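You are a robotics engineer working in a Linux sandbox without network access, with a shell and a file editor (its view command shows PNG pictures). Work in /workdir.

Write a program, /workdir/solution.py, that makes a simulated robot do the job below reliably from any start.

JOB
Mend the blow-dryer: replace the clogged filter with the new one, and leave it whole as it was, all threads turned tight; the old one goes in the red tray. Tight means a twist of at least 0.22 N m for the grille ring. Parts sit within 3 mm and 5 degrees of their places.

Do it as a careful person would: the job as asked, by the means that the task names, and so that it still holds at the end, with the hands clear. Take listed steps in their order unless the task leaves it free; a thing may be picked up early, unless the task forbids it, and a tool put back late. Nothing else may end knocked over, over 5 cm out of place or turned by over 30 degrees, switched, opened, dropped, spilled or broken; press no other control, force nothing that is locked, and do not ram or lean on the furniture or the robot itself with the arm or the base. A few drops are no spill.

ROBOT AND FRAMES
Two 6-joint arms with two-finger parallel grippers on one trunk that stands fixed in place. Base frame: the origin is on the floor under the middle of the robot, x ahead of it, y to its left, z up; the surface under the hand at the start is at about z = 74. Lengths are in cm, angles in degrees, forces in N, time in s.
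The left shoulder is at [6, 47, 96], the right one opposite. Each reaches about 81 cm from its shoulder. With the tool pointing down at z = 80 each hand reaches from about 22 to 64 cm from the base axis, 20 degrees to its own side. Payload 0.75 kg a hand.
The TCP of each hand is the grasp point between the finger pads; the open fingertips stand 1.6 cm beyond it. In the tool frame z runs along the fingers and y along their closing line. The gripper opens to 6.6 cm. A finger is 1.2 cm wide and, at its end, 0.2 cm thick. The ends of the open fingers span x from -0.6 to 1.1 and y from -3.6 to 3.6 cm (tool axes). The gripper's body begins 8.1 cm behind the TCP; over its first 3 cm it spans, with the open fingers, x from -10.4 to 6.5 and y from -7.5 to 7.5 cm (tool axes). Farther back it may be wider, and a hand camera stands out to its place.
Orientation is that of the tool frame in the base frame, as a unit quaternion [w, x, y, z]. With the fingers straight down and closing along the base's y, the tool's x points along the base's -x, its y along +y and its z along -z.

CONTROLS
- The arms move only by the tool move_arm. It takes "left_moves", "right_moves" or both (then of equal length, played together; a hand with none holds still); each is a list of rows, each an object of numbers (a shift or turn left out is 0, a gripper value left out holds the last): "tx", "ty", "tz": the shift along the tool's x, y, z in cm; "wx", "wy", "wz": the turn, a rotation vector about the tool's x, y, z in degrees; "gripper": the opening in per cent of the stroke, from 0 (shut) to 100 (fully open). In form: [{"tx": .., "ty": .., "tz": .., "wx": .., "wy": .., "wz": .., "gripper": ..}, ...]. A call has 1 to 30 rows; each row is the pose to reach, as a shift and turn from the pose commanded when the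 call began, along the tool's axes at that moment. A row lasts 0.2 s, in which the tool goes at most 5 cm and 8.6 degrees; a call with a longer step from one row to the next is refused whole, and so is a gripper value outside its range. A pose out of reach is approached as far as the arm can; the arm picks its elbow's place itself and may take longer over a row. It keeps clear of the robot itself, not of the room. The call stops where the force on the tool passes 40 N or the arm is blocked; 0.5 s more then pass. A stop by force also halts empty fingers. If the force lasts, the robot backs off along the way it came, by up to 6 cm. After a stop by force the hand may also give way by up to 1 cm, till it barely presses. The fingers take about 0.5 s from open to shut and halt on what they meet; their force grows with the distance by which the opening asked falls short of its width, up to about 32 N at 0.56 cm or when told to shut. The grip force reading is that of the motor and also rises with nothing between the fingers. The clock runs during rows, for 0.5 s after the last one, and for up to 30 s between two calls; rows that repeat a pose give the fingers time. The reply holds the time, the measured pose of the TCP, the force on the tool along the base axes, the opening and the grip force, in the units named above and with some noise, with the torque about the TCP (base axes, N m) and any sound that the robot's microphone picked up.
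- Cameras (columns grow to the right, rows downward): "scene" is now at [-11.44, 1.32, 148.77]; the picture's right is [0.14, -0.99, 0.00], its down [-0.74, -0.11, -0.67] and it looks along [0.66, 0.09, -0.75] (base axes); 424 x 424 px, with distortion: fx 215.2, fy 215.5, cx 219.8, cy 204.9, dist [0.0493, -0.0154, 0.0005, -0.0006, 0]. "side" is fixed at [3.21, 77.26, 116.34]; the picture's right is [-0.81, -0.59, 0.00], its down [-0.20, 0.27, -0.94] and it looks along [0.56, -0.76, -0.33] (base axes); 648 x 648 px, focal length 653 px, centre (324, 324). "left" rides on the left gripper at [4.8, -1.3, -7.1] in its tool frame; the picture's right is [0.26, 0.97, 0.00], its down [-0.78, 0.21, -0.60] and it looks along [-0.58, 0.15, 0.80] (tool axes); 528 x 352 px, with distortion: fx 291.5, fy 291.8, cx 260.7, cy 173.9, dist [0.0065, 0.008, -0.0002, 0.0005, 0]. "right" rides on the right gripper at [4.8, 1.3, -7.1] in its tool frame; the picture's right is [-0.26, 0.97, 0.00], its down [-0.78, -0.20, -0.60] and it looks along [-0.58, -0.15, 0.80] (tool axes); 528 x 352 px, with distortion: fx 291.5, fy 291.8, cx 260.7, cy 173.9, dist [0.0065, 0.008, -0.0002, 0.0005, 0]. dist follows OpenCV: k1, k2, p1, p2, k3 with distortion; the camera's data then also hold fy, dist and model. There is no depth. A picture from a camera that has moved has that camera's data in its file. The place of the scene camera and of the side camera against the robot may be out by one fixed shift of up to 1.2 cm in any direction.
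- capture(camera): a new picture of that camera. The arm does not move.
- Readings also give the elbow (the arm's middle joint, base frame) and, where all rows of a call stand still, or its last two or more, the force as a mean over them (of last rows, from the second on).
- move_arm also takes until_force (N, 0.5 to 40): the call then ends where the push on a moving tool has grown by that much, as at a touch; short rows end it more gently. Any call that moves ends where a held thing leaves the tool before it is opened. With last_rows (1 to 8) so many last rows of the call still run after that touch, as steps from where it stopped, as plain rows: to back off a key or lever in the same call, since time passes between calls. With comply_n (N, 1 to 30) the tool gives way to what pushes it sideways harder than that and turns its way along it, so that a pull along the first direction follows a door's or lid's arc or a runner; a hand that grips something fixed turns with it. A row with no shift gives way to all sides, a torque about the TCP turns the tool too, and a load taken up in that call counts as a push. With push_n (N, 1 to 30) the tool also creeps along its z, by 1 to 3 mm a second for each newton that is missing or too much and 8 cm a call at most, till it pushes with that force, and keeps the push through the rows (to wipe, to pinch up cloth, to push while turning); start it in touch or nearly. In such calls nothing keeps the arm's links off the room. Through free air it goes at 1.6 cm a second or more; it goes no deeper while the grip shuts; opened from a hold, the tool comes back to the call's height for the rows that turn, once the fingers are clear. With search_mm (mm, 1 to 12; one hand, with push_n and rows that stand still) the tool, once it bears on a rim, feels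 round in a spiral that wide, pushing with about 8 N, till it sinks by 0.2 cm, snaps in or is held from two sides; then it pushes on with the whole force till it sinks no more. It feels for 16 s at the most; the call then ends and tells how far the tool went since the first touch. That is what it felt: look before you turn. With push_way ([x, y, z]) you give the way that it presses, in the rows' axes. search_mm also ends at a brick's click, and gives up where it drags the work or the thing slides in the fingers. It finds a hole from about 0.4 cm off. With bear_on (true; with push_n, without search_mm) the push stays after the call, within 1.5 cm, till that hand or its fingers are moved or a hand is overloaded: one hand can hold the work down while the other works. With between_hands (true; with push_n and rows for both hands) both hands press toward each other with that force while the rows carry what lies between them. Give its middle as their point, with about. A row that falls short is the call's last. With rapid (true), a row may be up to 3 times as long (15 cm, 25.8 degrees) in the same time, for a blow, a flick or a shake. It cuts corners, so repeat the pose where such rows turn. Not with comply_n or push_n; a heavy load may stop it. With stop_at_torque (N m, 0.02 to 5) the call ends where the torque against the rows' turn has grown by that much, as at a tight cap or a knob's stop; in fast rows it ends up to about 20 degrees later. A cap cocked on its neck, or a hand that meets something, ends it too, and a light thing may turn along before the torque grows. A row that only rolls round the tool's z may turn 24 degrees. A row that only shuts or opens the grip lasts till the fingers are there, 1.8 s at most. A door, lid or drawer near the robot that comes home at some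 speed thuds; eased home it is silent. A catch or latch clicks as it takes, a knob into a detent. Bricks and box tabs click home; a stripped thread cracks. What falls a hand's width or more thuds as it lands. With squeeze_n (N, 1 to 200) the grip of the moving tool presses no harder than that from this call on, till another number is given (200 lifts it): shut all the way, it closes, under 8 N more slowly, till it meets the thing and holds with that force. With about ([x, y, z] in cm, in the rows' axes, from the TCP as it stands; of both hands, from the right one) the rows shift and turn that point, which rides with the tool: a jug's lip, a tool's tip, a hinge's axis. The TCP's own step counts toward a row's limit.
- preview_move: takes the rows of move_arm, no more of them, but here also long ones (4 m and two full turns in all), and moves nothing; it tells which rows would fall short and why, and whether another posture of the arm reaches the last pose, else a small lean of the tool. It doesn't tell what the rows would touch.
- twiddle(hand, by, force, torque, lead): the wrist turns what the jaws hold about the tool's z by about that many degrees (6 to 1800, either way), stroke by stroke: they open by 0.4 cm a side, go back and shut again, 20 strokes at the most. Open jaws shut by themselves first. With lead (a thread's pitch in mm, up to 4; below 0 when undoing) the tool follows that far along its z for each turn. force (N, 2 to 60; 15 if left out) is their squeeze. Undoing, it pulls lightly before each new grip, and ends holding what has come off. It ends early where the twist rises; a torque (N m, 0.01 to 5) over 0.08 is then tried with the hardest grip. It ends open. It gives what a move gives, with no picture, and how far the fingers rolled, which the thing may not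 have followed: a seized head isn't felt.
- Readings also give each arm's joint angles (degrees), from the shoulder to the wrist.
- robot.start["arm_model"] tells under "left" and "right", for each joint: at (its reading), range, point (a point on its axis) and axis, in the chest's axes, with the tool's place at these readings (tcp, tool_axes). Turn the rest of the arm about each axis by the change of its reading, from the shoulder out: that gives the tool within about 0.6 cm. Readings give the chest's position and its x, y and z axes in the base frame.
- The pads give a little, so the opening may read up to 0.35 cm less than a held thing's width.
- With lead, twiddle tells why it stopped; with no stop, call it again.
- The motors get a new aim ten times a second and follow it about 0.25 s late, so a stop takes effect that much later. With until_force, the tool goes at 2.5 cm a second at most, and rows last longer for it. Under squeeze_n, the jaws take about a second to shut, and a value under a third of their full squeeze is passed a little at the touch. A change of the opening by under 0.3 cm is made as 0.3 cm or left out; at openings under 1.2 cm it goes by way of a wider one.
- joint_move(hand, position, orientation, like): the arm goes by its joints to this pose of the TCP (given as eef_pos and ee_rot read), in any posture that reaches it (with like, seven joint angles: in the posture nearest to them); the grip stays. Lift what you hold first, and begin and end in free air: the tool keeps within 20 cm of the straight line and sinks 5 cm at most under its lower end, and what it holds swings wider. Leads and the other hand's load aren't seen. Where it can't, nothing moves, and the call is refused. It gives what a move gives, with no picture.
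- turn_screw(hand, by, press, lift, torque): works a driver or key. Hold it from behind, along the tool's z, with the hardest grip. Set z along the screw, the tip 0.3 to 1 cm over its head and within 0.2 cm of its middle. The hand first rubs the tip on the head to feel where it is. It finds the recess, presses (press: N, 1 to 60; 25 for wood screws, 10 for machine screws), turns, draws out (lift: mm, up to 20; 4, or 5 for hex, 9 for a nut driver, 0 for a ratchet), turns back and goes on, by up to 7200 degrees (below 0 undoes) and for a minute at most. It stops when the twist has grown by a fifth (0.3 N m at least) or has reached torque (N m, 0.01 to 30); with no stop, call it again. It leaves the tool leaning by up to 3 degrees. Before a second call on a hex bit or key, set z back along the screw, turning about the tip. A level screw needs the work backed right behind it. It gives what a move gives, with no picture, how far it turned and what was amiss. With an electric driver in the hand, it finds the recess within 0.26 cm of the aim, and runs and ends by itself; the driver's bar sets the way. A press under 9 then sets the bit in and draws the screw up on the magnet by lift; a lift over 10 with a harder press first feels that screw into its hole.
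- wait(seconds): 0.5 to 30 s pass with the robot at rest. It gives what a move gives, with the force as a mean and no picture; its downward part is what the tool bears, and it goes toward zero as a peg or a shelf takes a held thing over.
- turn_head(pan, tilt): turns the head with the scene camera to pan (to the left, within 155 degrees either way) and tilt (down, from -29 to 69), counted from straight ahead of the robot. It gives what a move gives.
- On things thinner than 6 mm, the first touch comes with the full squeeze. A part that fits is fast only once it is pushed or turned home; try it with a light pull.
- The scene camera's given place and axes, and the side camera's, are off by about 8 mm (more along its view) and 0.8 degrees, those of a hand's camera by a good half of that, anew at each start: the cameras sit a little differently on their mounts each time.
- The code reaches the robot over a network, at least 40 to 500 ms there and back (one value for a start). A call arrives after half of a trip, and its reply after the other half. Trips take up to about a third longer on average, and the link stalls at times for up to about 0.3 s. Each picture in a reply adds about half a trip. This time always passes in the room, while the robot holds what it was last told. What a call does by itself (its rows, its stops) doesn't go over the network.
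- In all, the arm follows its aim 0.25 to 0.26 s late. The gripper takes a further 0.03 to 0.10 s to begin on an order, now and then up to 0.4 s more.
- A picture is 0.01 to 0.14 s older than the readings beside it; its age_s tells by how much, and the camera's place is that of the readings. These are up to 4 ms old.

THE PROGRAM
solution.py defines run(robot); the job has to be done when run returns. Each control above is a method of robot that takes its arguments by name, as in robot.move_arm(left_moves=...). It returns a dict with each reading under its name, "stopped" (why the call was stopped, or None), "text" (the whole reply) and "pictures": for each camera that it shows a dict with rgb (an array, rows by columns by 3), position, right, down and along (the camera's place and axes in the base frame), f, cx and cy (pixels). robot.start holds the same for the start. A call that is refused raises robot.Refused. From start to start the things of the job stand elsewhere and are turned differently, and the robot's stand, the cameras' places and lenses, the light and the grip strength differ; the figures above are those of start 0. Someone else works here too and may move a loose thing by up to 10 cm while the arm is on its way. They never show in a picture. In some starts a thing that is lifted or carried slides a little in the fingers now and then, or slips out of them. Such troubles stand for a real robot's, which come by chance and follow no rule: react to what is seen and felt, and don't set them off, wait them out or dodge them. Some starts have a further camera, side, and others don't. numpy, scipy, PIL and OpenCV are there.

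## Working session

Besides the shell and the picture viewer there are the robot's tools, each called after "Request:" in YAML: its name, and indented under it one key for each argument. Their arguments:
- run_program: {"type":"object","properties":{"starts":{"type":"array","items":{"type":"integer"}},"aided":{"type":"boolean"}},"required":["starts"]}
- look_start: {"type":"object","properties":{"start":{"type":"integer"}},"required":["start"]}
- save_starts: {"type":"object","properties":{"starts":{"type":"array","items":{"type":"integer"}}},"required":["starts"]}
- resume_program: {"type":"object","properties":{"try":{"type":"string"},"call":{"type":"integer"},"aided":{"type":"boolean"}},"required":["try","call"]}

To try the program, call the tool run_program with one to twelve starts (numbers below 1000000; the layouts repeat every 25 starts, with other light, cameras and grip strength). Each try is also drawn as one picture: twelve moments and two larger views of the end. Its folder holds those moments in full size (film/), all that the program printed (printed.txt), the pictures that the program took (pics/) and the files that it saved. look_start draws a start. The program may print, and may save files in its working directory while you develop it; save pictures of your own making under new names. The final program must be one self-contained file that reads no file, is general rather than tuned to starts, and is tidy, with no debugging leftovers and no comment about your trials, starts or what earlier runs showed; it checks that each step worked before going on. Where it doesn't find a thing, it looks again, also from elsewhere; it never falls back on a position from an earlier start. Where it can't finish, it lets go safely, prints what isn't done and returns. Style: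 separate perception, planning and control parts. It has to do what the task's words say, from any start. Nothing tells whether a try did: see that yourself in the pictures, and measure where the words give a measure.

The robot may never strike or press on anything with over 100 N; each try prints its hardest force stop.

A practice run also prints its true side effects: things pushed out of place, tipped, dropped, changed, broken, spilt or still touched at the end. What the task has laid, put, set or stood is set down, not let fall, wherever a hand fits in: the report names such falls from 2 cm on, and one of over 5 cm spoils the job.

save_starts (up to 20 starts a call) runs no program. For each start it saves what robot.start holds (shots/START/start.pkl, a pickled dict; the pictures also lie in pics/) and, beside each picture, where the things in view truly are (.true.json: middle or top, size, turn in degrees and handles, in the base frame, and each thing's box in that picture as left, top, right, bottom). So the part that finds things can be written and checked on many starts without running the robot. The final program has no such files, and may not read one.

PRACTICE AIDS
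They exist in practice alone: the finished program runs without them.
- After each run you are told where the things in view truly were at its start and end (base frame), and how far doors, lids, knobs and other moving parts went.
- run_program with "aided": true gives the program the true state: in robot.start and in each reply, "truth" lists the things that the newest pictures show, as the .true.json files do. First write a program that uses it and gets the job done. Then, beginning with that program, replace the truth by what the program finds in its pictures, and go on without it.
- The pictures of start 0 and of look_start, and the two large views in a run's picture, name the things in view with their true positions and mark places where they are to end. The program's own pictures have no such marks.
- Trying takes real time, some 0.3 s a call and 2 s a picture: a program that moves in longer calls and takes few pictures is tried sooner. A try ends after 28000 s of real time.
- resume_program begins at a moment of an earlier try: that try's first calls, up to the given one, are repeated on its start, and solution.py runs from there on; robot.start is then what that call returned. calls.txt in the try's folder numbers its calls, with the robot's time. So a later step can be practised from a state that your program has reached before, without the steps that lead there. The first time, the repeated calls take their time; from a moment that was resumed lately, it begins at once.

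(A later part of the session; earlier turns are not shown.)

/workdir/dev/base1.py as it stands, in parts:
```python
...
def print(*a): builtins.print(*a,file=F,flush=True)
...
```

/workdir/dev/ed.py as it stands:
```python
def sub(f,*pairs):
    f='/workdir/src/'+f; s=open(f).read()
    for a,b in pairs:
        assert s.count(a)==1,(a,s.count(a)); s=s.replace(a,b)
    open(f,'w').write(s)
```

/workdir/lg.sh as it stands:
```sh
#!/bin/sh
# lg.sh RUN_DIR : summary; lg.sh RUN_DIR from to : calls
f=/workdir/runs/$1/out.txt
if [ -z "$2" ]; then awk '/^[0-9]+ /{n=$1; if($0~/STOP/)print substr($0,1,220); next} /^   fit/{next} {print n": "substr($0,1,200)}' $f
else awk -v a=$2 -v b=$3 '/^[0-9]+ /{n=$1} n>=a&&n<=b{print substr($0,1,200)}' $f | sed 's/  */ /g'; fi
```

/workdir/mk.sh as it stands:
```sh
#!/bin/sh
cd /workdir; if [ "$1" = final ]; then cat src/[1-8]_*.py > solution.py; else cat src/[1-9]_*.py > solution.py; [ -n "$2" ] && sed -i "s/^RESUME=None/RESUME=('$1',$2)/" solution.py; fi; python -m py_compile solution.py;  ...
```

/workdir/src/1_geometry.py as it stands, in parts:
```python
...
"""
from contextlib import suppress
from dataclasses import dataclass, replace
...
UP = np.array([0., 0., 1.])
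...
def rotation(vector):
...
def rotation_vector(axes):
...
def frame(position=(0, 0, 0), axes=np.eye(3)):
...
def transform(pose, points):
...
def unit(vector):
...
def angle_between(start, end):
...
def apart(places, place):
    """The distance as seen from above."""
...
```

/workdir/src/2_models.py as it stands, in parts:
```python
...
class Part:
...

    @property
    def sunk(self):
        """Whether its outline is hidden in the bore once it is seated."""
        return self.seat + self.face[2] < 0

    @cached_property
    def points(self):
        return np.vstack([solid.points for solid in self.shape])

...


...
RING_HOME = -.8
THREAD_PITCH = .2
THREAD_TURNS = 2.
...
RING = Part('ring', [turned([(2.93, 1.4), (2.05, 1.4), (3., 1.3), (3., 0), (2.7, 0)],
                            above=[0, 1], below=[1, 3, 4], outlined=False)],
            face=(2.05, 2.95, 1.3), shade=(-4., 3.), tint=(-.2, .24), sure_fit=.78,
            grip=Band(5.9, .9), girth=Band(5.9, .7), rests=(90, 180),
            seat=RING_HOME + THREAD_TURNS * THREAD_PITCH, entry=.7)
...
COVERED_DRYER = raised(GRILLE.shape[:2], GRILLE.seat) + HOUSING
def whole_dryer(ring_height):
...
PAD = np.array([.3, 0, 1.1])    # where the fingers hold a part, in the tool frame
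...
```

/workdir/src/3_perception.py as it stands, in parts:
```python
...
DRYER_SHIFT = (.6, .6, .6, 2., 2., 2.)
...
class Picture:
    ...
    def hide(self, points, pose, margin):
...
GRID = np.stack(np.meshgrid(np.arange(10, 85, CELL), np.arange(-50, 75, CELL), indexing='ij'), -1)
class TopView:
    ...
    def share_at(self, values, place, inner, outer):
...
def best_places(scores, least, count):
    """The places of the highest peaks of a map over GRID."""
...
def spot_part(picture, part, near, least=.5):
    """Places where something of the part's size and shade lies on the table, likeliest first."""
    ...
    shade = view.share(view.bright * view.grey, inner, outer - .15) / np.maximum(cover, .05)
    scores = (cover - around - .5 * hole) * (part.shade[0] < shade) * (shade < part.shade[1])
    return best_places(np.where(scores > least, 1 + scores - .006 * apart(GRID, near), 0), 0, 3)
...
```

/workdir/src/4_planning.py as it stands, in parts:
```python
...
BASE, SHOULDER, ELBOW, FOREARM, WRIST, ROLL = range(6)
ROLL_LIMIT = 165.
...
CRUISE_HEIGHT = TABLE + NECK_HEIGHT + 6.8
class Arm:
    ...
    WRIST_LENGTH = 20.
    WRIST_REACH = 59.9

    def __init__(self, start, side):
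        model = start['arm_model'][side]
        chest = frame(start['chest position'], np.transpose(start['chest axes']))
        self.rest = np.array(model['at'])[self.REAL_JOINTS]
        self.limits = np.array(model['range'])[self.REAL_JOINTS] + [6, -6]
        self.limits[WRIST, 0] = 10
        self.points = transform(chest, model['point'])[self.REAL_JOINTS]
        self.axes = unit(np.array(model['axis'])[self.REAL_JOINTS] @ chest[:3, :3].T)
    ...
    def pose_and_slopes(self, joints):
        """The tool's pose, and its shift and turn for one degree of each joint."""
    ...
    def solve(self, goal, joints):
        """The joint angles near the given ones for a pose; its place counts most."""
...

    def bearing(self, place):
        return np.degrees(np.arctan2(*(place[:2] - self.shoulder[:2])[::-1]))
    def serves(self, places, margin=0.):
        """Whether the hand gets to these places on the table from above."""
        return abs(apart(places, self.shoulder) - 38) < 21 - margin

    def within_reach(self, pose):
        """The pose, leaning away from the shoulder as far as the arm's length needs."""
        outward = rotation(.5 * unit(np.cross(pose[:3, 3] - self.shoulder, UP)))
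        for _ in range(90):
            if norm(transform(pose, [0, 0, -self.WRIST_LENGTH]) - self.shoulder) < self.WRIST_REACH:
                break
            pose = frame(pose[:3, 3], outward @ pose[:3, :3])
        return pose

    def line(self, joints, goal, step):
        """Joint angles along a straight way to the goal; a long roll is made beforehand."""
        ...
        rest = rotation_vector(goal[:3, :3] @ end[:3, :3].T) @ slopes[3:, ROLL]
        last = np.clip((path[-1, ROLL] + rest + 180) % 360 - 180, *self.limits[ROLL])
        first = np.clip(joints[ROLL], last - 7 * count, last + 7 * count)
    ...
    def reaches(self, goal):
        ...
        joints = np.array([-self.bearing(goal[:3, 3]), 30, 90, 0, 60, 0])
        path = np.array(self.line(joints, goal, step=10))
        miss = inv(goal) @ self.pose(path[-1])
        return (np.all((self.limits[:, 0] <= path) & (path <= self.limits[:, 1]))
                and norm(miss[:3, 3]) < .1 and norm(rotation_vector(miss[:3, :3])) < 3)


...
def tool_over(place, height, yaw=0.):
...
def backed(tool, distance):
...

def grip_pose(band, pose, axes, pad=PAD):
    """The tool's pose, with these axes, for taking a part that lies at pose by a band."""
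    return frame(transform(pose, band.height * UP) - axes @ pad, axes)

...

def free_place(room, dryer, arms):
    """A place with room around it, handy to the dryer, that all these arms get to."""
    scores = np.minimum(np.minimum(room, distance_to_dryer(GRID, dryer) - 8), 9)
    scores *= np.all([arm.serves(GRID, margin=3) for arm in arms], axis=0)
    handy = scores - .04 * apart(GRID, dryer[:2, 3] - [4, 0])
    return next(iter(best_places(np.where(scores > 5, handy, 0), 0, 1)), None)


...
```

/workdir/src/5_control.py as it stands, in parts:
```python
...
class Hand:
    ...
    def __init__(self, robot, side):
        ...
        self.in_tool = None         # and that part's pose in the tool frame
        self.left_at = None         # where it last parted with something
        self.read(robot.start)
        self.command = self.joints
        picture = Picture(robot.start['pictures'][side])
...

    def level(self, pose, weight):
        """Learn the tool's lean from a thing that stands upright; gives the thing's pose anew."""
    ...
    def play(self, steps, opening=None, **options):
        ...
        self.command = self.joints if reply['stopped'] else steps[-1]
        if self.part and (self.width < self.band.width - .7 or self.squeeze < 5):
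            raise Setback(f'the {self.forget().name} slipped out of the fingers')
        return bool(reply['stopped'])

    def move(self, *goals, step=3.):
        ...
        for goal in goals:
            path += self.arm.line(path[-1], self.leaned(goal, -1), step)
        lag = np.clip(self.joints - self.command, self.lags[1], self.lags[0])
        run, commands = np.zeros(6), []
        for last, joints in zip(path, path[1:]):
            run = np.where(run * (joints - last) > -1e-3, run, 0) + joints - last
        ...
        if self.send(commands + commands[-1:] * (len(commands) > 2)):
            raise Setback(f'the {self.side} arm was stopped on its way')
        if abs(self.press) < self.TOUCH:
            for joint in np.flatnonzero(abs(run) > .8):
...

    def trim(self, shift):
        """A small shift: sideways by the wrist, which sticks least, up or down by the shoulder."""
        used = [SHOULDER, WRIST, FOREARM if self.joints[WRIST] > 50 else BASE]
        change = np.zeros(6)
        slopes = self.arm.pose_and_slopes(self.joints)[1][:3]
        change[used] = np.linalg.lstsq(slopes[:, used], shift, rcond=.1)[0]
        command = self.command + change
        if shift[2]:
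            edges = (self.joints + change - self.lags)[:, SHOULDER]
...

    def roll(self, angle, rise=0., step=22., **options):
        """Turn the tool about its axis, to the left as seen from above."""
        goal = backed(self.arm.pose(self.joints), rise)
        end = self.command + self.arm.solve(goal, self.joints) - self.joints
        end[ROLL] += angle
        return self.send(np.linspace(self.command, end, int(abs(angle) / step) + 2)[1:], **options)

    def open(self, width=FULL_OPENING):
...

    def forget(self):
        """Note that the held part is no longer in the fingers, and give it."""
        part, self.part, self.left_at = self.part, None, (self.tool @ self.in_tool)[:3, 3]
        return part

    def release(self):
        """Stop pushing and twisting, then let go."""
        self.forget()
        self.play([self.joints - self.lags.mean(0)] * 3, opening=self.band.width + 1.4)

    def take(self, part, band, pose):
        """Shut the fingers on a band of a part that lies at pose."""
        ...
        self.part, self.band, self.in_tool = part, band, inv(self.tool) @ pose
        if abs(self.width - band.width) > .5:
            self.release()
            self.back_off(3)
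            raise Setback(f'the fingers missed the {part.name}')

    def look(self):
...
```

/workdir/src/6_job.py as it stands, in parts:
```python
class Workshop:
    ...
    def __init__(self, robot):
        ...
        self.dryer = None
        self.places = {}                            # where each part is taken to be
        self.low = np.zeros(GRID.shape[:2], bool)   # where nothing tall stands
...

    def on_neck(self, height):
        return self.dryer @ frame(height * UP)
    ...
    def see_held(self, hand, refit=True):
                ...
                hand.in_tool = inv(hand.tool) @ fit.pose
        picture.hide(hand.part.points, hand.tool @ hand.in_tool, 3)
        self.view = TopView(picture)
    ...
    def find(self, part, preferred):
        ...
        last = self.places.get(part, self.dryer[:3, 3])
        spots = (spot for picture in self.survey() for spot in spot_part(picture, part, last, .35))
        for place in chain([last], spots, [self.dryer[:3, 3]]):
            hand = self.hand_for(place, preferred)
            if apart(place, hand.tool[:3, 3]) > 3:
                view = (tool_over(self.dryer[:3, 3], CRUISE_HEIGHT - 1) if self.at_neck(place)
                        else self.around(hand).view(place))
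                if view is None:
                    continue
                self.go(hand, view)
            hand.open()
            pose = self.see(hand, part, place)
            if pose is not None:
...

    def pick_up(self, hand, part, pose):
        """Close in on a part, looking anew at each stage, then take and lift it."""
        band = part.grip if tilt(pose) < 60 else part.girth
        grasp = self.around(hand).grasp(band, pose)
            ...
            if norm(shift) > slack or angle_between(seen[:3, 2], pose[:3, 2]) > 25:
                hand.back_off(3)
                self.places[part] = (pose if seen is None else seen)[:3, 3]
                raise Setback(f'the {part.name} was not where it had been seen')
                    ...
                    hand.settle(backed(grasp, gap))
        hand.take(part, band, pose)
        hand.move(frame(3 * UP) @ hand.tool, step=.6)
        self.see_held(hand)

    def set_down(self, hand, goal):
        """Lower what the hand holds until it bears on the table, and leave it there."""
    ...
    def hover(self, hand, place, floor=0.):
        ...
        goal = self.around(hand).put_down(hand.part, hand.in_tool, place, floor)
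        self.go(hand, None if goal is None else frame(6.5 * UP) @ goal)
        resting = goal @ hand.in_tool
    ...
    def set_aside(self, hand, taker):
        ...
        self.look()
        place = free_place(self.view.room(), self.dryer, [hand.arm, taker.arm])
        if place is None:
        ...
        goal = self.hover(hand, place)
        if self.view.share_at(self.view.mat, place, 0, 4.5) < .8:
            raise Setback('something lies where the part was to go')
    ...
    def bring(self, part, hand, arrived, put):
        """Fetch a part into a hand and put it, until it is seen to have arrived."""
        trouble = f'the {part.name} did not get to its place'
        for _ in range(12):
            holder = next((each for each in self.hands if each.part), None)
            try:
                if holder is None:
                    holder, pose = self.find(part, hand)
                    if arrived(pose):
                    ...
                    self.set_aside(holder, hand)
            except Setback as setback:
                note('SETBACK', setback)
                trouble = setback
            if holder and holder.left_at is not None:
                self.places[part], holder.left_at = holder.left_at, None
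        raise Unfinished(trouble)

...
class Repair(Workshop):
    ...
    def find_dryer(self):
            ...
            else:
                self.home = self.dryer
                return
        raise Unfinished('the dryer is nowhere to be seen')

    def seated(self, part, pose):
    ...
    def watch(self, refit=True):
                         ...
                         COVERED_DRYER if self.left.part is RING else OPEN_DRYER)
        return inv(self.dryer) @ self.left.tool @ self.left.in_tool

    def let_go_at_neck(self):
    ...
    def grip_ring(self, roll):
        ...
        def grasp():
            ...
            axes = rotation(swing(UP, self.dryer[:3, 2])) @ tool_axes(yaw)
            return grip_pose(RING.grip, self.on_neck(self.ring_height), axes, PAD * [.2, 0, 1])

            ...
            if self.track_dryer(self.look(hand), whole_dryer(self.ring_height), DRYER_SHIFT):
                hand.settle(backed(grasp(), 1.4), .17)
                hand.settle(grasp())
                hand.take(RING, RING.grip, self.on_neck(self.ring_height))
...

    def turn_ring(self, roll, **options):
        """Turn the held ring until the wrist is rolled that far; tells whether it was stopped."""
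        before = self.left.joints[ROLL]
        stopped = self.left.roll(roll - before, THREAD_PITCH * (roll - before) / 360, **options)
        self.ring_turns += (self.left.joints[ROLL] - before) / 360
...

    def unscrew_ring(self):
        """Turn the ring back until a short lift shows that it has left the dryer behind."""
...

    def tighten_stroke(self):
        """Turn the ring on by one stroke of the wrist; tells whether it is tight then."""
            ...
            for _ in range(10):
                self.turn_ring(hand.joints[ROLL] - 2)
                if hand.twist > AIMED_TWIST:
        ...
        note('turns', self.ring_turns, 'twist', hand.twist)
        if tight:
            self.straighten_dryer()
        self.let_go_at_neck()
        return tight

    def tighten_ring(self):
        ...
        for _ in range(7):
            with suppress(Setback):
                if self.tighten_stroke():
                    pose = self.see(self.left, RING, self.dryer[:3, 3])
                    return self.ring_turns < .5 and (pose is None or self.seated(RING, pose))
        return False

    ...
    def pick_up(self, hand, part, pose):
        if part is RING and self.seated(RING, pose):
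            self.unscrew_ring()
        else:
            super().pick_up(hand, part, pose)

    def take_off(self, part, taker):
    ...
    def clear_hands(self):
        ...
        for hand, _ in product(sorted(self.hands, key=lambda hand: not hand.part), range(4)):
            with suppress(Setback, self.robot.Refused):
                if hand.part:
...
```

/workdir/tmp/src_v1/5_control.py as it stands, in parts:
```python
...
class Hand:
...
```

```bash
cd /workdir/dev && cp -r ../src ../tmp/src_v2 && cat > p1.py <<'EOF'
from ed import sub
sub('1_geometry.py',("from contextlib import suppress","from contextlib import contextmanager, suppress"))
sub('2_models.py',("""    @cached_property
    def points(self):""","""    @property
    def radius(self):
        return self.face[1]

    @cached_property
    def points(self):"""))
sub('3_perception.py',("scores = (cover - around - .5 * hole)","scores = (cover - 1.5 * around - .5 * hole)"))
sub('4_planning.py',
("""    WRIST_REACH = 59.9
""","""    WRIST_REACH = 59.9
    NEAREST, FARTHEST = 22., 59.    # of the tool from the shoulder, as seen from above
"""),
("""        return abs(apart(places, self.shoulder) - 38) < 21 - margin

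    def within_reach(self, pose):
        \"\"\"The pose, leaning away from the shoulder as far as the arm's length needs.\"\"\"
        outward = rotation(.5 * unit(np.cross(pose[:3, 3] - self.shoulder, UP)))
        for _ in range(90):
            if norm(transform(pose, [0, 0, -self.WRIST_LENGTH]) - self.shoulder) < self.WRIST_REACH:
                break
            pose = frame(pose[:3, 3], outward @ pose[:3, :3])
        return pose
""","""        distances = apart(places, self.shoulder)
        return (self.NEAREST + margin < distances) & (distances < self.FARTHEST - margin)

    def allows(self, path, margin=0.):
        return np.all((self.limits[:, 0] + margin <= path) & (path <= self.limits[:, 1] - margin))

    def within_reach(self, pose):
        \"\"\"The pose, kept off the shoulder and leaning outward as far as the arm's length needs.\"\"\"
        outward = rotation(self.bearing(pose[:3, 3]) * UP)[:, 0]
        pose = frame(max(0, self.NEAREST - apart(pose[:3, 3], self.shoulder)) * outward) @ pose
        for _ in range(90):
            if norm(transform(pose, [0, 0, -self.WRIST_LENGTH]) - self.shoulder) < self.WRIST_REACH:
                break
            pose = frame(pose[:3, 3], rotation(.5 * np.cross(outward, UP)) @ pose[:3, :3])
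        return pose
"""),
("""[self.REAL_JOINTS] + [6, -6]
        self.limits[WRIST, 0] = 10
""","""[self.REAL_JOINTS]
        self.limits[WRIST, 0] = 4
"""),
("% 360 - 180, *self.limits[ROLL])","% 360 - 180, *self.limits[ROLL] + [6, -6])"),
("""        path = np.array(self.line(joints, goal, step=10))
        miss = inv(goal) @ self.pose(path[-1])
        return (np.all((self.limits[:, 0] <= path) & (path <= self.limits[:, 1]))
                and norm(miss[:3, 3]) < .1 and norm(rotation_vector(miss[:3, :3])) < 3)
""","""        path = self.line(joints, goal, step=10)
        miss = inv(goal) @ self.pose(path[-1])
        return (self.allows(path, margin=6) and norm(miss[:3, 3]) < .1
                and norm(rotation_vector(miss[:3, :3])) < 3)
"""),
('''def free_place(room, dryer, arms):
    """A place with room around it, handy to the dryer, that all these arms get to."""
    scores = np.minimum(np.minimum(room, distance_to_dryer(GRID, dryer) - 8), 9)
    scores *= np.all([arm.serves(GRID, margin=3) for arm in arms], axis=0)
    handy = scores - .04 * apart(GRID, dryer[:2, 3] - [4, 0])
    return next(iter(best_places(np.where(scores > 5, handy, 0), 0, 1)), None)
''','''def free_place(part, room, dryer, giver, taker):
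    """A place with room for a part that the giving arm gets to, and if may be the taking one."""
    room = np.minimum(np.minimum(room, distance_to_dryer(GRID, dryer) - 6), 9)
    detour = apart(GRID, dryer[:2, 3]) + apart(GRID, giver.shoulder)
    scores = room - .04 * detour + 20 * taker.serves(GRID, margin=3)
    fits = (room > part.radius + 2) & giver.serves(GRID, margin=3)
    return next(iter(best_places(np.where(fits, scores, -np.inf), -np.inf, 1)), None)
'''))
sub('5_control.py',
("""        self.left_at = None         # where it last parted with something
""","""        self.left_at = None         # where it last parted with something
        self.knocks = 0
"""),
("""    def level(self, pose, weight):""","""    @property
    def held(self):
        \"\"\"The pose of the part in the fingers.\"\"\"
        return self.tool @ self.in_tool

    def level(self, pose, weight):"""),
("""        if self.part and (self.width < self.band.width - .7 or self.squeeze < 5):
            raise Setback(f'the {self.forget().name} slipped out of the fingers')
        return bool(reply['stopped'])
""","""        if self.part:
            self.check_grip()
        return bool(reply['stopped'])

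    def check_grip(self):
        if self.squeeze < 5:
            self.read(self.robot.wait(seconds=1))
        if self.squeeze < 5 or self.width < self.band.width - .7:
            raise Setback(f'the {self.release().name} slipped out of the fingers')
"""),
("""            path += self.arm.line(path[-1], self.leaned(goal, -1), step)
""","""            path += self.arm.line(path[-1], self.leaned(goal, -1), step)
        if not self.arm.allows(path[1:]):
            raise Setback(f'the {self.side} arm cannot go that way')
"""),
("""            raise Setback(f'the {self.side} arm was stopped on its way')
""","""            self.knocks += 1
            raise (Setback if self.knocks < 3 else Unfinished)(f'the {self.side} arm met something')
"""),
('''    def trim(self, shift):
        """A small shift: sideways by the wrist, which sticks least, up or down by the shoulder."""
        used = [SHOULDER, WRIST, FOREARM if self.joints[WRIST] > 50 else BASE]
        change = np.zeros(6)
        slopes = self.arm.pose_and_slopes(self.joints)[1][:3]
        change[used] = np.linalg.lstsq(slopes[:, used], shift, rcond=.1)[0]
        command = self.command + change
''','''    def trim(self, shift):
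        """Make a small shift, with enough lead on the shoulder to overcome its friction."""
        change = self.arm.small_shift(self.joints, shift)
        command = self.command + change
'''),
('''    def roll(self, angle, rise=0., step=22., **options):
        """Turn the tool about its axis, to the left as seen from above."""
        goal = backed(self.arm.pose(self.joints), rise)
        end = self.command + self.arm.solve(goal, self.joints) - self.joints
        end[ROLL] += angle
        return self.send(np.linspace(self.command, end, int(abs(angle) / step) + 2)[1:], **options)
''','''    def turn(self, angle, rise, step, **options):
        """Turn the held part about its own axis, to the left as seen from above."""
        pivot, commands = self.in_tool[:3, 3] * [1, 0, 0], []
        for share in np.linspace(0, 1, int(abs(angle) / step) + 2)[1:]:
            roll = share * angle * np.eye(6)[ROLL]
            sway = transform(self.arm.pose(self.joints) - self.arm.pose(self.joints + roll), pivot)
            follow = self.arm.small_shift(self.joints, sway + share * rise * UP)
            commands.append(self.command + roll + follow)
        return self.send(commands, **options)
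'''),
('''    def forget(self):
        """Note that the held part is no longer in the fingers, and give it."""
        part, self.part, self.left_at = self.part, None, (self.tool @ self.in_tool)[:3, 3]
        return part

    def release(self):
        """Stop pushing and twisting, then let go."""
        self.forget()
        self.play([self.joints - self.lags.mean(0)] * 3, opening=self.band.width + 1.4)
''','''    def release(self):
        """Stop pushing and twisting, then let go; gives the part that was held."""
        part, self.part, self.left_at = self.part, None, self.held[:3, 3]
        self.play([self.joints - self.lags.mean(0)] * 3, opening=self.width + 1.4)
        return part
'''),
("""        if abs(self.width - band.width) > .5:
            self.release()
            self.back_off(3)
            raise Setback(f'the fingers missed the {part.name}')
""","""        shallow = band is part.grip and transform(self.in_tool, band.height * UP)[2] > PAD[2] + .5
        if shallow or abs(self.width - band.width) > .5:
            raise Setback(f'the fingers missed the {self.release().name}')
"""))
sub('4_planning.py',("""    def bearing(self, place):""",'''    def small_shift(self, joints, shift):
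        """A change of joints: sideways by the wrist, which sticks least, upward by the shoulder."""
        used = [SHOULDER, WRIST, FOREARM if joints[WRIST] > 50 else BASE]
        change = np.zeros(6)
        change[used] = np.linalg.lstsq(self.pose_and_slopes(joints)[1][:3, used], shift, rcond=.1)[0]
        return change

    def bearing(self, place):'''))
sub('6_job.py',
("""    def on_neck(self, height):""",'''    @contextmanager
    def attempt(self):
        """After a setback, take empty fingers away from where it happened, and go on."""
        try:
            yield
        except Setback as setback:
            print(f'Setback: {setback}.')
            note('SETBACK', setback)
            for hand in self.hands:
                if not hand.part and hand.tool[2, 3] < CRUISE_HEIGHT - 2:
                    with suppress(Setback):
                        hand.back_off(4)

    def on_neck(self, height):'''),
("picture.hide(hand.part.points, hand.tool @ hand.in_tool, 3)","picture.hide(hand.part.points, hand.held, 3)"),
("""            if apart(place, hand.tool[:3, 3]) > 3:
                view = (tool_over(self.dryer[:3, 3], CRUISE_HEIGHT - 1) if self.at_neck(place)
                        else self.around(hand).view(place))
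                if view is None:
                    continue
                self.go(hand, view)
""","""            view = (tool_over(self.dryer[:3, 3], CRUISE_HEIGHT - 1) if self.at_neck(place)
                    else self.around(hand).view(place))
            if view is None:
                continue
            if norm((view - hand.tool)[:3, 3]) > (2 if self.at_neck(place) else 4):
                self.go(hand, view)
"""),
('''    def pick_up(self, hand, part, pose):
        """Close in on a part, looking anew at each stage, then take and lift it."""
''','''    def grasp(self, hand, part, pose):
        """Close in on a part, looking anew at each stage, and take it."""
'''),
("""                hand.back_off(3)
                self.places""","""                self.places"""),
("""        hand.take(part, band, pose)
        hand.move(""","""        hand.take(part, band, pose)

    def pick_up(self, hand, part, pose):
        self.grasp(hand, part, pose)
        hand.move("""),
("frame(6.5 * UP) @ goal","frame(4.5 * UP) @ goal"),
("free_place(self.view.room(), self.dryer, [hand.arm, taker.arm])","free_place(hand.part, self.view.room(), self.dryer, hand.arm, taker.arm)"),
("self.view.share_at(self.view.mat, place, 0, 4.5) < .8","self.view.share_at(self.view.mat, place, 0, hand.part.radius + 1.7) < .8"),
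("""        trouble = f'the {part.name} did not get to its place'
""",""),
("""            try:
                if holder is None:""","""            with self.attempt():
                if holder is None:"""),
("""            except Setback as setback:
                note('SETBACK', setback)
                trouble = setback
""",""),
("raise Unfinished(trouble)","raise Unfinished(f'the {part.name} did not get to its place')"),
("""        return inv(self.dryer) @ self.left.tool @ self.left.in_tool
""","""        return inv(self.dryer) @ self.left.held
"""),
("axes, PAD * [.2, 0, 1])","axes)"),
("""                hand.settle(backed(grasp(), 1.4), .17)
""","""                self.home = self.dryer if self.home is None else self.home
                hand.settle(backed(grasp(), 1.4), .17)
"""),
("""            else:
                self.home = self.dryer
                return
""","""            else:
                return
"""),
("def turn_ring(self, roll, **options):","def turn_ring(self, roll, step, **options):"),
("self.left.roll(roll - before, THREAD_PITCH * (roll - before) / 360, **options)","self.left.turn(roll - before, THREAD_PITCH * (roll - before) / 360, step, **options)"),
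("self.turn_ring(hand.joints[ROLL] - 2)","self.turn_ring(hand.joints[ROLL] - 2, step=6)"),
)
s=open('/workdir/src/6_job.py').read()
a=s.index("    def unscrew_ring(self):"); b=s.index("    def tighten_stroke(self):")
s=s[:a]+'''    def end_stroke(self):
        """Let go of the ring; a dryer that was dragged aside in its cradle is eased back first."""
        hand = self.left
        note('off home', hand.held[:3, 3] - self.home[:3, 3])
        if apart(hand.held[:3, 3], self.home[:3, 3]) > .5:
            self.dryer = frame((self.dryer - self.home)[2, 3] * UP) @ self.home
            goal = frame((hand.held - self.home)[2, 3] * UP) @ self.home
            hand.move(holding_pose(hand.tool, hand.in_tool, goal), step=.2)
        self.let_go_at_neck()

    def lift_ring(self):
        """Lift the held ring off, unless a short lift shows that the dryer comes along."""
        hand, resting, dryer = self.left, self.left.tool, self.dryer
        hand.settle(backed(resting, 1.4))
        seen = self.track_dryer(self.see_held(hand), COVERED_DRYER)
        note('lift test', seen, inv(self.dryer) @ hand.held)
        if seen and (inv(self.dryer) @ hand.held)[2, 3] > RING.seat + .85:
            hand.move(backed(resting, 3), step=.6)
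            return True
        hand.settle(resting)
        self.dryer = dryer
        return False

    def unscrew_ring(self):
        self.ring_turns = max(self.ring_turns, 0)
        for _ in range(8):
            self.grip_ring(-ROLL_LIMIT)
            self.turn_ring(ROLL_LIMIT, step=7.5)
            if self.ring_turns > THREAD_TURNS + .5 and self.lift_ring():
                return
            self.end_stroke()
        raise Unfinished('the ring does not come off')

'''+s[b:]
open('/workdir/src/6_job.py','w').write(s)
sub('6_job.py',
("""        if tight:
            self.straighten_dryer()
        self.let_go_at_neck()
""","""        self.end_stroke()
"""),
("""            with suppress(Setback):
                if self.tighten_stroke():
                    pose = self.see(self.left, RING, self.dryer[:3, 3])
                    return self.ring_turns < .5 and (pose is None or self.seated(RING, pose))
""","""            with self.attempt():
                if self.tighten_stroke():
                    whole = self.track_dryer(self.look(self.left), whole_dryer(RING_HOME), DRYER_SHIFT)
                    return whole and self.ring_turns < .5
"""),
("""        if part is RING and self.seated(RING, pose):
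            self.unscrew_ring()
        else:
            super().pick_up(hand, part, pose)
""","""        if part is not RING or not self.at_neck(pose[:3, 3]):
            super().pick_up(hand, part, pose)
        elif angle_between(pose[:3, 2], self.dryer[:3, 2]) < 12 and (inv(self.dryer) @ pose)[2, 3] < .6:
            self.unscrew_ring()
        else:
            self.grasp(hand, RING, pose)
            if not self.lift_ring():
                self.let_go_at_neck()
                self.unscrew_ring()
"""),
("with suppress(Setback, self.robot.Refused):","with suppress(Setback, Unfinished, self.robot.Refused):"))
sub('4_planning.py',("def grip_pose(band, pose, axes, pad=PAD):","def grip_pose(band, pose, axes):"),("- axes @ pad, axes)","- axes @ PAD, axes)"))
EOF
python p1.py && cd .. && ./mk.sh && sed -n 1,40p dev/t9.py; ls shots | head -30
```

```text
1541 solution.py
from fits import *
A=Arm(shot(0),'left')
for r in (18,20,22,24,27):
  print(r,[A.line(np.array([0,30,90,0,60,0.]),tool_over([6+r,47],z),5)[-1][[1,2,4]].round() for z in (76,84,90,97,102)])
names={'new filter':NEW_FILTER,'clogged filter':OLD_FILTER,'black grille':GRILLE,'grille ring':RING}
def sp(picture, part):
    inner, outer, height = part.face
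    view = TopView(picture, height)
    around = view.share(view.grey, outer + .5, outer + 1.3)
    hole = view.share(view.grey, 0, inner - .9) if inner else 0*around
    cover = view.share(view.grey, inner, outer - .15)
    shade = view.share(view.bright * view.grey, inner, outer - .15) / np.maximum(cover, .05)
    return cover,around,hole,shade
ims=[]
for run,s in ((13,1),(14,0),(14,9),(14,12)):
    L=load(run,s); o=[o for n,k,o in L if 'scene' in o.get('pictures',{})][4 if s!=12 else -1]; p=Picture(o['pictures']['scene']); ims.append(zoom(p.rgb.astype(np.uint8),100,130,320,290,3,0))
    for t in o['truth']:
        if t['name'] in names and t['centre'][2]<76:
            c,a,h,sh=sp(p,names[t['name']]); sc=(c-a-.5*h)*(apart(GRID,t['centre'])<4); i=np.unravel_index(sc.argmax(),sc.shape)
            print(s,t['name'],t['centre'],GRID[i],np.array([c[i],a[i],h[i],sh[i]]),np.array(spot_part(p,names[t['name']],t['centre'],.35)).tolist())
sheet(ims,2,'/workdir/tmp/a.png')
0
1
10
11
12
13
14
15
16
17
18
19
2
20
21
22
23
24
3
4
5
6
7
8
9
```

```bash
cd /workdir/dev && python - <<'EOF'
from ed import sub
sub('3_perception.py',("cover - 1.5 * around","cover - 2 * around"))
sub('6_job.py',("""        spots = (spot for picture in self.survey() for spot in spot_part(picture, part, last, .35))
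""","""        spots = (spot for picture in self.survey() for spot in spot_part(picture, part, last, .35)
                 if any(hand.arm.serves(spot, margin=-5) for hand in self.hands))
"""))
EOF
cd .. && ./mk.sh; nproc
```

```text
1542 solution.py
2
```

Request:
run_program:
  starts: [12,20,10,16]
  aided: true

```text
start 12: the program ran to its end; ended at 558 s after 393 calls; force stops 0; side effects: none; picture: runs/015_start12/film.png
truly, at the start (base frame, cm): new filter middle [48.9, 21.7, 75.2], turned 10.0 degrees; black grille middle [48.1, 10.0, 89.1], turned -90.0 degrees; grille ring middle [48.1, 10.0, 88.4], turned -90.0 degrees; scrap top [50.1, -18.0, 74.4], turned -90.0 degrees; cream dryer housing middle [48.1, 4.4, 81.7], turned -90.0 degrees; wood-handled spoon middle [35.1, 6.0, 74.4], turned -82.0 degrees; red tray middle [50.1, -18.0, 75.3], turned -90.0 degrees
truly, at the end (base frame, cm): new filter middle [48.2, 9.9, 88.7], turned -30.0 degrees; black grille middle [48.2, 9.9, 89.4], turned -100.0 degrees; grille ring middle [48.1, 9.9, 88.7], turned 52.0 degrees; clogged filter middle [50.3, -17.4, 75.6], turned -50.0 degrees; scrap top [50.1, -18.0, 74.4], turned -90.0 degrees; red tray middle [50.1, -18.0, 75.3], turned -90.0 degrees; cream dryer housing middle [48.1, 4.4, 81.9], turned -90.0 degrees; wood-handled spoon middle [35.1, 6.0, 74.4], turned -82.0 degrees
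Setback: the grille was not where it had been seen.
The dryer is mended, and the clogged filter lies in the tray.

start 20: the program ran to its end; ended at 414 s after 252 calls; force stops 0; side effects: none; picture: runs/015_start20/film.png
truly, at the start (base frame, cm): new filter middle [34.7, 17.6, 75.2], turned -69.0 degrees; black grille middle [48.1, 15.0, 89.1], turned -90.0 degrees; grille ring middle [48.1, 15.0, 88.4], turned -90.0 degrees; scrap top [50.1, -13.0, 74.4], turned -90.0 degrees; red tray middle [50.1, -13.0, 75.3], turned -90.0 degrees; cream dryer housing middle [48.1, 9.4, 81.7], turned -90.0 degrees; wood-handled spoon middle [35.1, 11.0, 74.4], turned -82.0 degrees
truly, at the end (base frame, cm): new filter middle [48.5, 14.9, 88.7], turned -98.0 degrees; black grille middle [48.5, 14.9, 89.4], turned -90.0 degrees; grille ring middle [48.4, 14.9, 88.7], turned 40.0 degrees; clogged filter middle [50.1, -12.8, 75.6], turned -109.0 degrees; scrap top [50.1, -13.0, 74.4], turned -90.0 degrees; cream dryer housing middle [48.1, 9.4, 81.9], turned -91.0 degrees; wood-handled spoon middle [35.1, 11.0, 74.4], turned -82.0 degrees; red tray middle [50.1, -13.0, 75.3], turned -90.0 degrees
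Setback: the ring slipped out of the fingers.
The dryer is mended, and the clogged filter lies in the tray.

start 10: the program ran to its end; ended at 565 s after 363 calls; force stops 0; side effects: none; picture: runs/015_start10/film.png
truly, at the start (base frame, cm): new filter middle [54.6, 19.1, 75.2], turned -52.0 degrees; black grille middle [48.1, 10.0, 89.1], turned -90.0 degrees; grille ring middle [48.1, 10.0, 88.4], turned -90.0 degrees; scrap top [50.1, -18.0, 74.4], turned -90.0 degrees; cream dryer housing middle [48.1, 4.4, 81.7], turned -90.0 degrees; wood-handled spoon middle [35.1, 6.0, 74.4], turned -82.0 degrees; red tray middle [50.1, -18.0, 75.3], turned -90.0 degrees
truly, at the end (base frame, cm): new filter middle [48.3, 9.9, 88.7], turned -64.0 degrees; black grille middle [48.3, 10.0, 89.4], turned -91.0 degrees; grille ring middle [48.2, 9.9, 88.7], turned 50.0 degrees; clogged filter middle [49.8, -17.6, 75.6], turned -84.0 degrees; scrap top [50.1, -18.0, 74.4], turned -90.0 degrees; red tray middle [50.1, -18.0, 75.3], turned -90.0 degrees; cream dryer housing middle [48.1, 4.4, 81.9], turned -91.0 degrees; wood-handled spoon middle [35.1, 6.0, 74.4], turned -82.0 degrees
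Setback: something lies under the clogged filter.
Setback: the clogged filter slipped out of the fingers.
The dryer is mended, and the clogged filter lies in the tray.

start 16: the program ran to its end; ended at 476 s after 308 calls; force stops 0; side effects: none; picture: runs/015_start16/film.png
truly, at the start (base frame, cm): new filter middle [48.0, 21.6, 75.2], turned 98.0 degrees; black grille middle [48.1, 10.0, 89.1], turned -90.0 degrees; grille ring middle [48.1, 10.0, 88.4], turned -90.0 degrees; scrap top [50.1, -18.0, 74.4], turned -90.0 degrees; cream dryer housing middle [48.1, 4.4, 81.7], turned -90.0 degrees; wood-handled spoon middle [35.1, 6.0, 74.4], turned -82.0 degrees; red tray middle [50.1, -18.0, 75.3], turned -90.0 degrees
truly, at the end (base frame, cm): new filter middle [48.4, 9.8, 88.7], turned 45.0 degrees; black grille middle [48.4, 9.7, 89.4], turned -93.0 degrees; grille ring middle [48.4, 9.7, 88.7], turned 28.0 degrees; clogged filter middle [50.3, -18.5, 75.6], turned -89.0 degrees; scrap top [50.1, -18.0, 74.4], turned -90.0 degrees; red tray middle [50.1, -18.0, 75.3], turned -90.0 degrees; cream dryer housing middle [48.1, 4.4, 81.8], turned -91.0 degrees; wood-handled spoon middle [35.1, 6.0, 74.4], turned -82.0 degrees
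The dryer is mended, and the clogged filter lies in the tray.
```

```bash
cd /workdir; for s in 12 20 10 16; do echo == $s; ./lg.sh 015_start$s | cut -c1-120 | grep -v "calibrate\|rough\|rel high"; done
```

```text
== 12
: STEP find the dryer
6: STEP unscrew the ring
17: off home [ 0.07  0.04 -0.62]
31: off home [ 0.15 -0.06  0.02]
41: lift test True [-0.01  0.01  1.32] tilt[ 0.4 -0.1]
53: STEP take off the grille
80: STEP take out the clogged filter
106: STEP put in the new filter
108: seated? [  0.36  11.75 -13.4 ] tilt[-0.4 -2.8]
126: rel low [ 0.   -0.09  0.17] tilt[0.3 0.5]
131: rel down [-0.03  0.01 -1.16] tilt[0.5 1.7]
135: seated? [-0.  0.  0.] tilt[0. 0.]
135: STEP fit the grille and tighten the ring
137: seated? [-19.23  27.3  -15.38] tilt[-0.7  0.4]
140: SETBACK the grille was not where it had been seen
144: seated? [-22.46  21.5  -15.41] tilt[-0.5 -0.2]
162: rel low [0.03 0.03 0.66] tilt[ 0.6 -0. ]
165: rel down [-0.03  0.07 -0.12] tilt[1.6 1.2]
169: rel low [-0.11  0.08  0.58] tilt[1.5 0.7]
171: rel down [-0.07  0.14 -0.1 ] tilt[2.4 1.9]
174: rel low [-0.04  0.01  0.44] tilt[-0.1  0.5]
176: rel down [-0.09  0.05 -0.13] tilt[0.8 2.4]
179: rel low [0.05 0.06 0.5 ] tilt[1.1 0.3]
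182: rel down [-0.05  0.09 -0.09] tilt[0.6 1.4]
185: rel low [-0.02  0.08  0.45] tilt[ 0.1 -0.2]
188: rel down [-0.09  0.14 -0.04] tilt[0.4 1.2]
192: rel low [-0.08 -0.01  0.88] tilt[-0.1 -0.2]
195: rel down [-0.07  0.04 -0.07] tilt[0.  1.8]
198: rel low [0.05 0.   0.65] tilt[-1.  -2.3]
201: rel down [ 0.12  0.02 -0.04] tilt[-0.4 -2.1]
205: rel low [-0.16  0.1   0.86] tilt[0.3 0.6]
208: rel down [-0.1   0.04 -0.11] tilt[0.6 2.6]
213: rel low [-0.07 -0.11  0.51] tilt[ 0.6 -1. ]
218: rel down [ 0.05 -0.01 -0.2 ] tilt[ 1.2 -4.2]
223: rel low [ 0.04  0.03 -0.03] tilt[-0.5  0.2]
225: rel down [ 0.05  0.03 -0.05] tilt[-0.4  0. ]
229: rel low [-0.02  0.1  -0.04] tilt[ 0.  -0.1]
229: rel down [-0.01  0.1  -0.04] tilt[ 0.  -0.1]
232: rel low [ 0.11 -0.09  0.94] tilt[-2.7  0.3]
237: rel down [-0.02 -0.06 -0.59] tilt[-1.3  1.8]
241: seated? [0.13 0.03 0.04] tilt[-1.4  2.6]
243: seated? [-18.24  13.18 -15.42] tilt[-2.3 -1.9]
258: rel low [ 0.08 -0.09  1.47] tilt[ 0.1 -1. ]
260: rel down [ 0.1  -0.01  0.86] tilt[ 5.6 -3.5]
263: rel low [-0.02  0.08  1.22] tilt[-0.1 -0.8]
268: rel down [0.14 0.21 0.57] tilt[ 8.5 -4. ]
270: rel low [-0.07  0.08  0.65] tilt[ 1.8 -0.7]
282: seated? [-15.82  11.11 -16.4 ] tilt[-4.4 -2.7]
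302: rel low [-0.16 -0.06  0.83] tilt[ 0.7 -1.9]
304: rel down [-0.16 -0.16  0.78] tilt[ 1.8 -2.8]
307: rel low [0.19 0.   1.54] tilt[-1.4 -1.2]
311: rel down [-0.03 -0.02 -0.2 ] tilt[-0.7  0.4]
315: seated? [-0.02  0.    0.25] tilt[-1.   0.9]
330: turns 1.1307296104366122 twist 0.01
330: off home [ 1.06 -0.36 -0.56]
342: turns 0.26065889220317373 twist 0.03
342: off home [-0.02  0.01 -0.47]
357 508 turn_ring>turn 30 [48.2   9.6  89.83] q6 66.1 w 5.88 Fz 7.5 Tz -0.21 ne[48.2, 9.8, 88.7]y-30t1 bl[48.2, 9.9, 89.
363: turns -0.03504791189099132 twist 0.55
363: off home [-0.03 -0.14 -0.58]
365: STEP put the clogged filter in the tray
380: tray [ 50.12 -17.  ]
== 20
: STEP find the dryer
6: STEP unscrew the ring
17: off home [ 0.06  0.03 -0.52]
27: off home [ 0.16  0.01 -0.21]
38: lift test True [ 0.02 -0.04  0.98] tilt[-0.9 -0.4]
42 104 hover>go 20 [33.37 26.53 86.71] q6 38.8 w 0.0 Fz 0.7 Tz 0.0  STOP stopped in row 16 (left hand): the held thing l
43: SETBACK the ring slipped out of the fingers
46: STEP take off the grille
70: STEP take out the clogged filter
92: STEP put in the new filter
94: seated? [-13.15   2.78 -13.58] tilt[-1.5 -1.3]
110: rel low [0.11 0.02 0.44] tilt[-0.1  0.2]
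116: rel down [-0.05 -0.02 -1.12] tilt[-0.   2.1]
120: seated? [0. 0. 0.] tilt[0. 0.]
120: STEP fit the grille and tighten the ring
122: seated? [-16.97  21.8  -15.16] tilt[-2.2  1.8]
139: rel low [-0.12 -0.06  0.57] tilt[ 1.3 -1.8]
142: rel down [-0.04  0.1  -0.13] tilt[ 2.9 -1.9]
145: rel low [0.04 0.04 0.47] tilt[0.  0.8]
148: rel down [ 0.08  0.08 -0.05] tilt[ 0.6 -0.1]
151: rel low [ 0.03 -0.05  0.47] tilt[ 0.1 -1. ]
155: rel down [ 0.04 -0.04 -0.58] tilt[-0.2  1.3]
159: seated? [ 0.1  -0.08  0.03] tilt[0.4 1.2]
161: seated? [-13.89   8.69 -14.64] tilt[-1.4 -0.6]
177: rel low [-0.1  -0.06  1.17] tilt[0.1 0.4]
180: rel down [-0.04  0.   -0.23] tilt[ 0.1 -0.1]
183: seated? [-0.01  0.02  0.27] tilt[-0.4  0.3]
193: turns 1.1258655106447533 twist 0.07
193: off home [ 0.64 -0.27 -0.47]
206: turns 0.25031311936743306 twist 0.04
206: off home [ 0.34 -0.03 -0.56]
216 364 turn_ring>turn 30 [48.66 14.83 89.79] q6 52.4 w 5.85 Fz 1.5 Tz -0.27 ne[48.5, 14.9, 88.7]y-98t2 bl[48.5, 14.9, 8
221: turns -0.07793578411341877 twist 0.57
221: off home [ 0.29  0.02 -0.57]
223: STEP put the clogged filter in the tray
240: tray [ 49.88 -12.88]
== 10
: STEP find the dryer
6: STEP unscrew the ring
19: off home [ 0.13  0.08 -0.42]
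33: off home [ 0.21  0.07 -0.05]
48: lift test True [0.05 0.16 1.89] tilt[-1.5 -1.7]
60: STEP take off the grille
88: STEP take out the clogged filter
111: STEP put in the new filter
113: seated? [  5.4    9.4  -13.42] tilt[-1.5 -1.9]
130: rel low [0.03 0.02 0.94] tilt[ 0.2 -0.4]
137: rel down [ 0.05  0.02 -1.15] tilt[0.5 0.4]
141: seated? [-0.  0.  0.] tilt[0. 0.]
141: STEP fit the grille and tighten the ring
143: seated? [-19.16  22.21 -15.19] tilt[-1.4  0.5]
164: rel low [-0.08 -0.13  0.91] tilt[ 0.8 -2.2]
168: rel down [ 0.07  0.03 -0.49] tilt[1.2 0.1]
172: seated? [ 0.1  -0.02 -0.03] tilt[0.1 0.3]
174: seated? [-13.44   9.92 -14.75] tilt[-1.9 -0.2]
190: rel low [-0.06 -0.03  1.23] tilt[0.4 0.3]
192: rel down [ 0.1  -0.06  0.58] tilt[ 2.9 -8.1]
195: rel low [ 0.21 -0.17  1.43] tilt[-2.2 -4.3]
198: rel down [ 0.11 -0.14  0.24] tilt[-1. -0.]
202: rel low [ 0.13 -0.14  1.61] tilt[-1.6 -1.2]
206: rel down [ 0.2  -0.06  0.63] tilt[ 1.3 -8.1]
209: rel low [ 0.14 -0.2   1.24] tilt[-4.  -5.7]
221: seated? [-12.8    9.2  -14.09] tilt[-0.9  0.2]
235: rel low [ 0.19 -0.03  1.33] tilt[-0.3  2.2]
238: rel down [-0.05  0.11  0.19] tilt[-0.6  3. ]
241: rel low [-0.04  0.    1.36] tilt[-0.4 -0.4]
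244: rel down [-0.   -0.02  0.75] tilt[ 0.5 -3.3]
247: rel low [ 0.09 -0.04  1.8 ] tilt[-1.2 -1.8]
250: rel down [-0.03 -0.03 -0.27] tilt[-0.3  0.1]
253: seated? [-0.02 -0.03  0.21] tilt[-0.7  0.1]
264: turns 1.1254831903312776 twist 0.09
264: off home [ 0.37 -0.28 -0.26]
277: turns 0.2514661151215746 twist 0.08
277: off home [ 0.46 -0.29 -0.55]
292 459 turn_ring>turn 30 [48.62  9.88 89.79] q6 69.9 w 5.94 Fz 7.3 Tz -0.27 ne[48.4, 9.9, 88.7]y-64t1 bl[48.4, 9.9, 89.
297: turns -0.03127219937522807 twist 0.56
297: off home [ 0.13 -0.15 -0.58]
299: STEP put the clogged filter in the tray
316: tray None
320: tray [ 49.75 -17.  ]
333: SETBACK something lies under the clogged filter
335 522 hover>go 20 [ 33.56 -11.14  84.32] q6 35.8 w 0.0 Fz 1.6 Tz 0.02  STOP stopped in row 18 (right hand): the held t
336: SETBACK the clogged filter slipped out of the fingers
351: tray [ 49.75 -16.95]
== 16
: STEP find the dryer
6: STEP unscrew the ring
23: off home [ 0.08  0.12 -0.36]
33: off home [ 0.03  0.1  -0.2 ]
47: lift test True [0.01 0.06 1.01] tilt[-0.6 -0.7]
58: STEP take off the grille
82: STEP take out the clogged filter
107: STEP put in the new filter
109: seated? [ -0.26  11.59 -13.12] tilt[ 0.6 -1.8]
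123: rel low [-0.03  0.05  0.53] tilt[0.3 0.2]
128: rel down [ 0.05  0.02 -1.  ] tilt[0.7 1. ]
132: seated? [ 0. -0.  0.] tilt[0. 0.]
132: STEP fit the grille and tighten the ring
134: seated? [-17.47  27.19 -14.44] tilt[-0.7  1.5]
154: rel low [0.01 0.06 0.25] tilt[2.1 0.6]
156: rel down [-0.09  0.07 -0.09] tilt[ 2.2 -0.2]
160: rel low [-0.06  0.08  0.71] tilt[-0.3 -0.2]
164: rel down [-0.03  0.14 -0.04] tilt[0.1 0.5]
167: rel low [ 0.02 -0.06  0.46] tilt[ 0.1 -0.7]
171: rel down [ 0.06  0.   -0.6 ] tilt[0.1 0.7]
175: seated? [ 0.07 -0.01 -0.01] tilt[-0.   0.7]
177: seated? [-14.16  12.95 -14.4 ] tilt[-0.8  0.7]
192: rel low [ 0.1  -0.01  1.68] tilt[-0.2 -0.3]
196: rel down [-0.02  0.05  0.86] tilt[-0.  -0.2]
198: rel low [-0.13  0.04  1.11] tilt[0.2 0.4]
203: rel down [-0.03 -0.02 -0.22] tilt[ 0.2 -0.1]
207: seated? [-0.06 -0.04  0.26] tilt[-0.   0.7]
221: turns 1.1244062719135315 twist 0.08
221: off home [ 0.48 -0.33 -0.49]
235: turns 0.2482674199081999 twist 0.06
235: off home [ 0.05 -0.28 -0.75]
247 389 turn_ring>turn 30 [48.8   9.73 90.08] q6 60.9 w 5.87 Fz 4.5 Tz -0.38 ne[48.4, 9.7, 88.7]y45t2 bl[48.4, 9.7, 89.4
251: turns -0.05307685857746868 twist 0.55
251: off home [ 0.16 -0.27 -0.55]
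253: STEP put the clogged filter in the tray
295: tray [ 50.12 -18.62]
```

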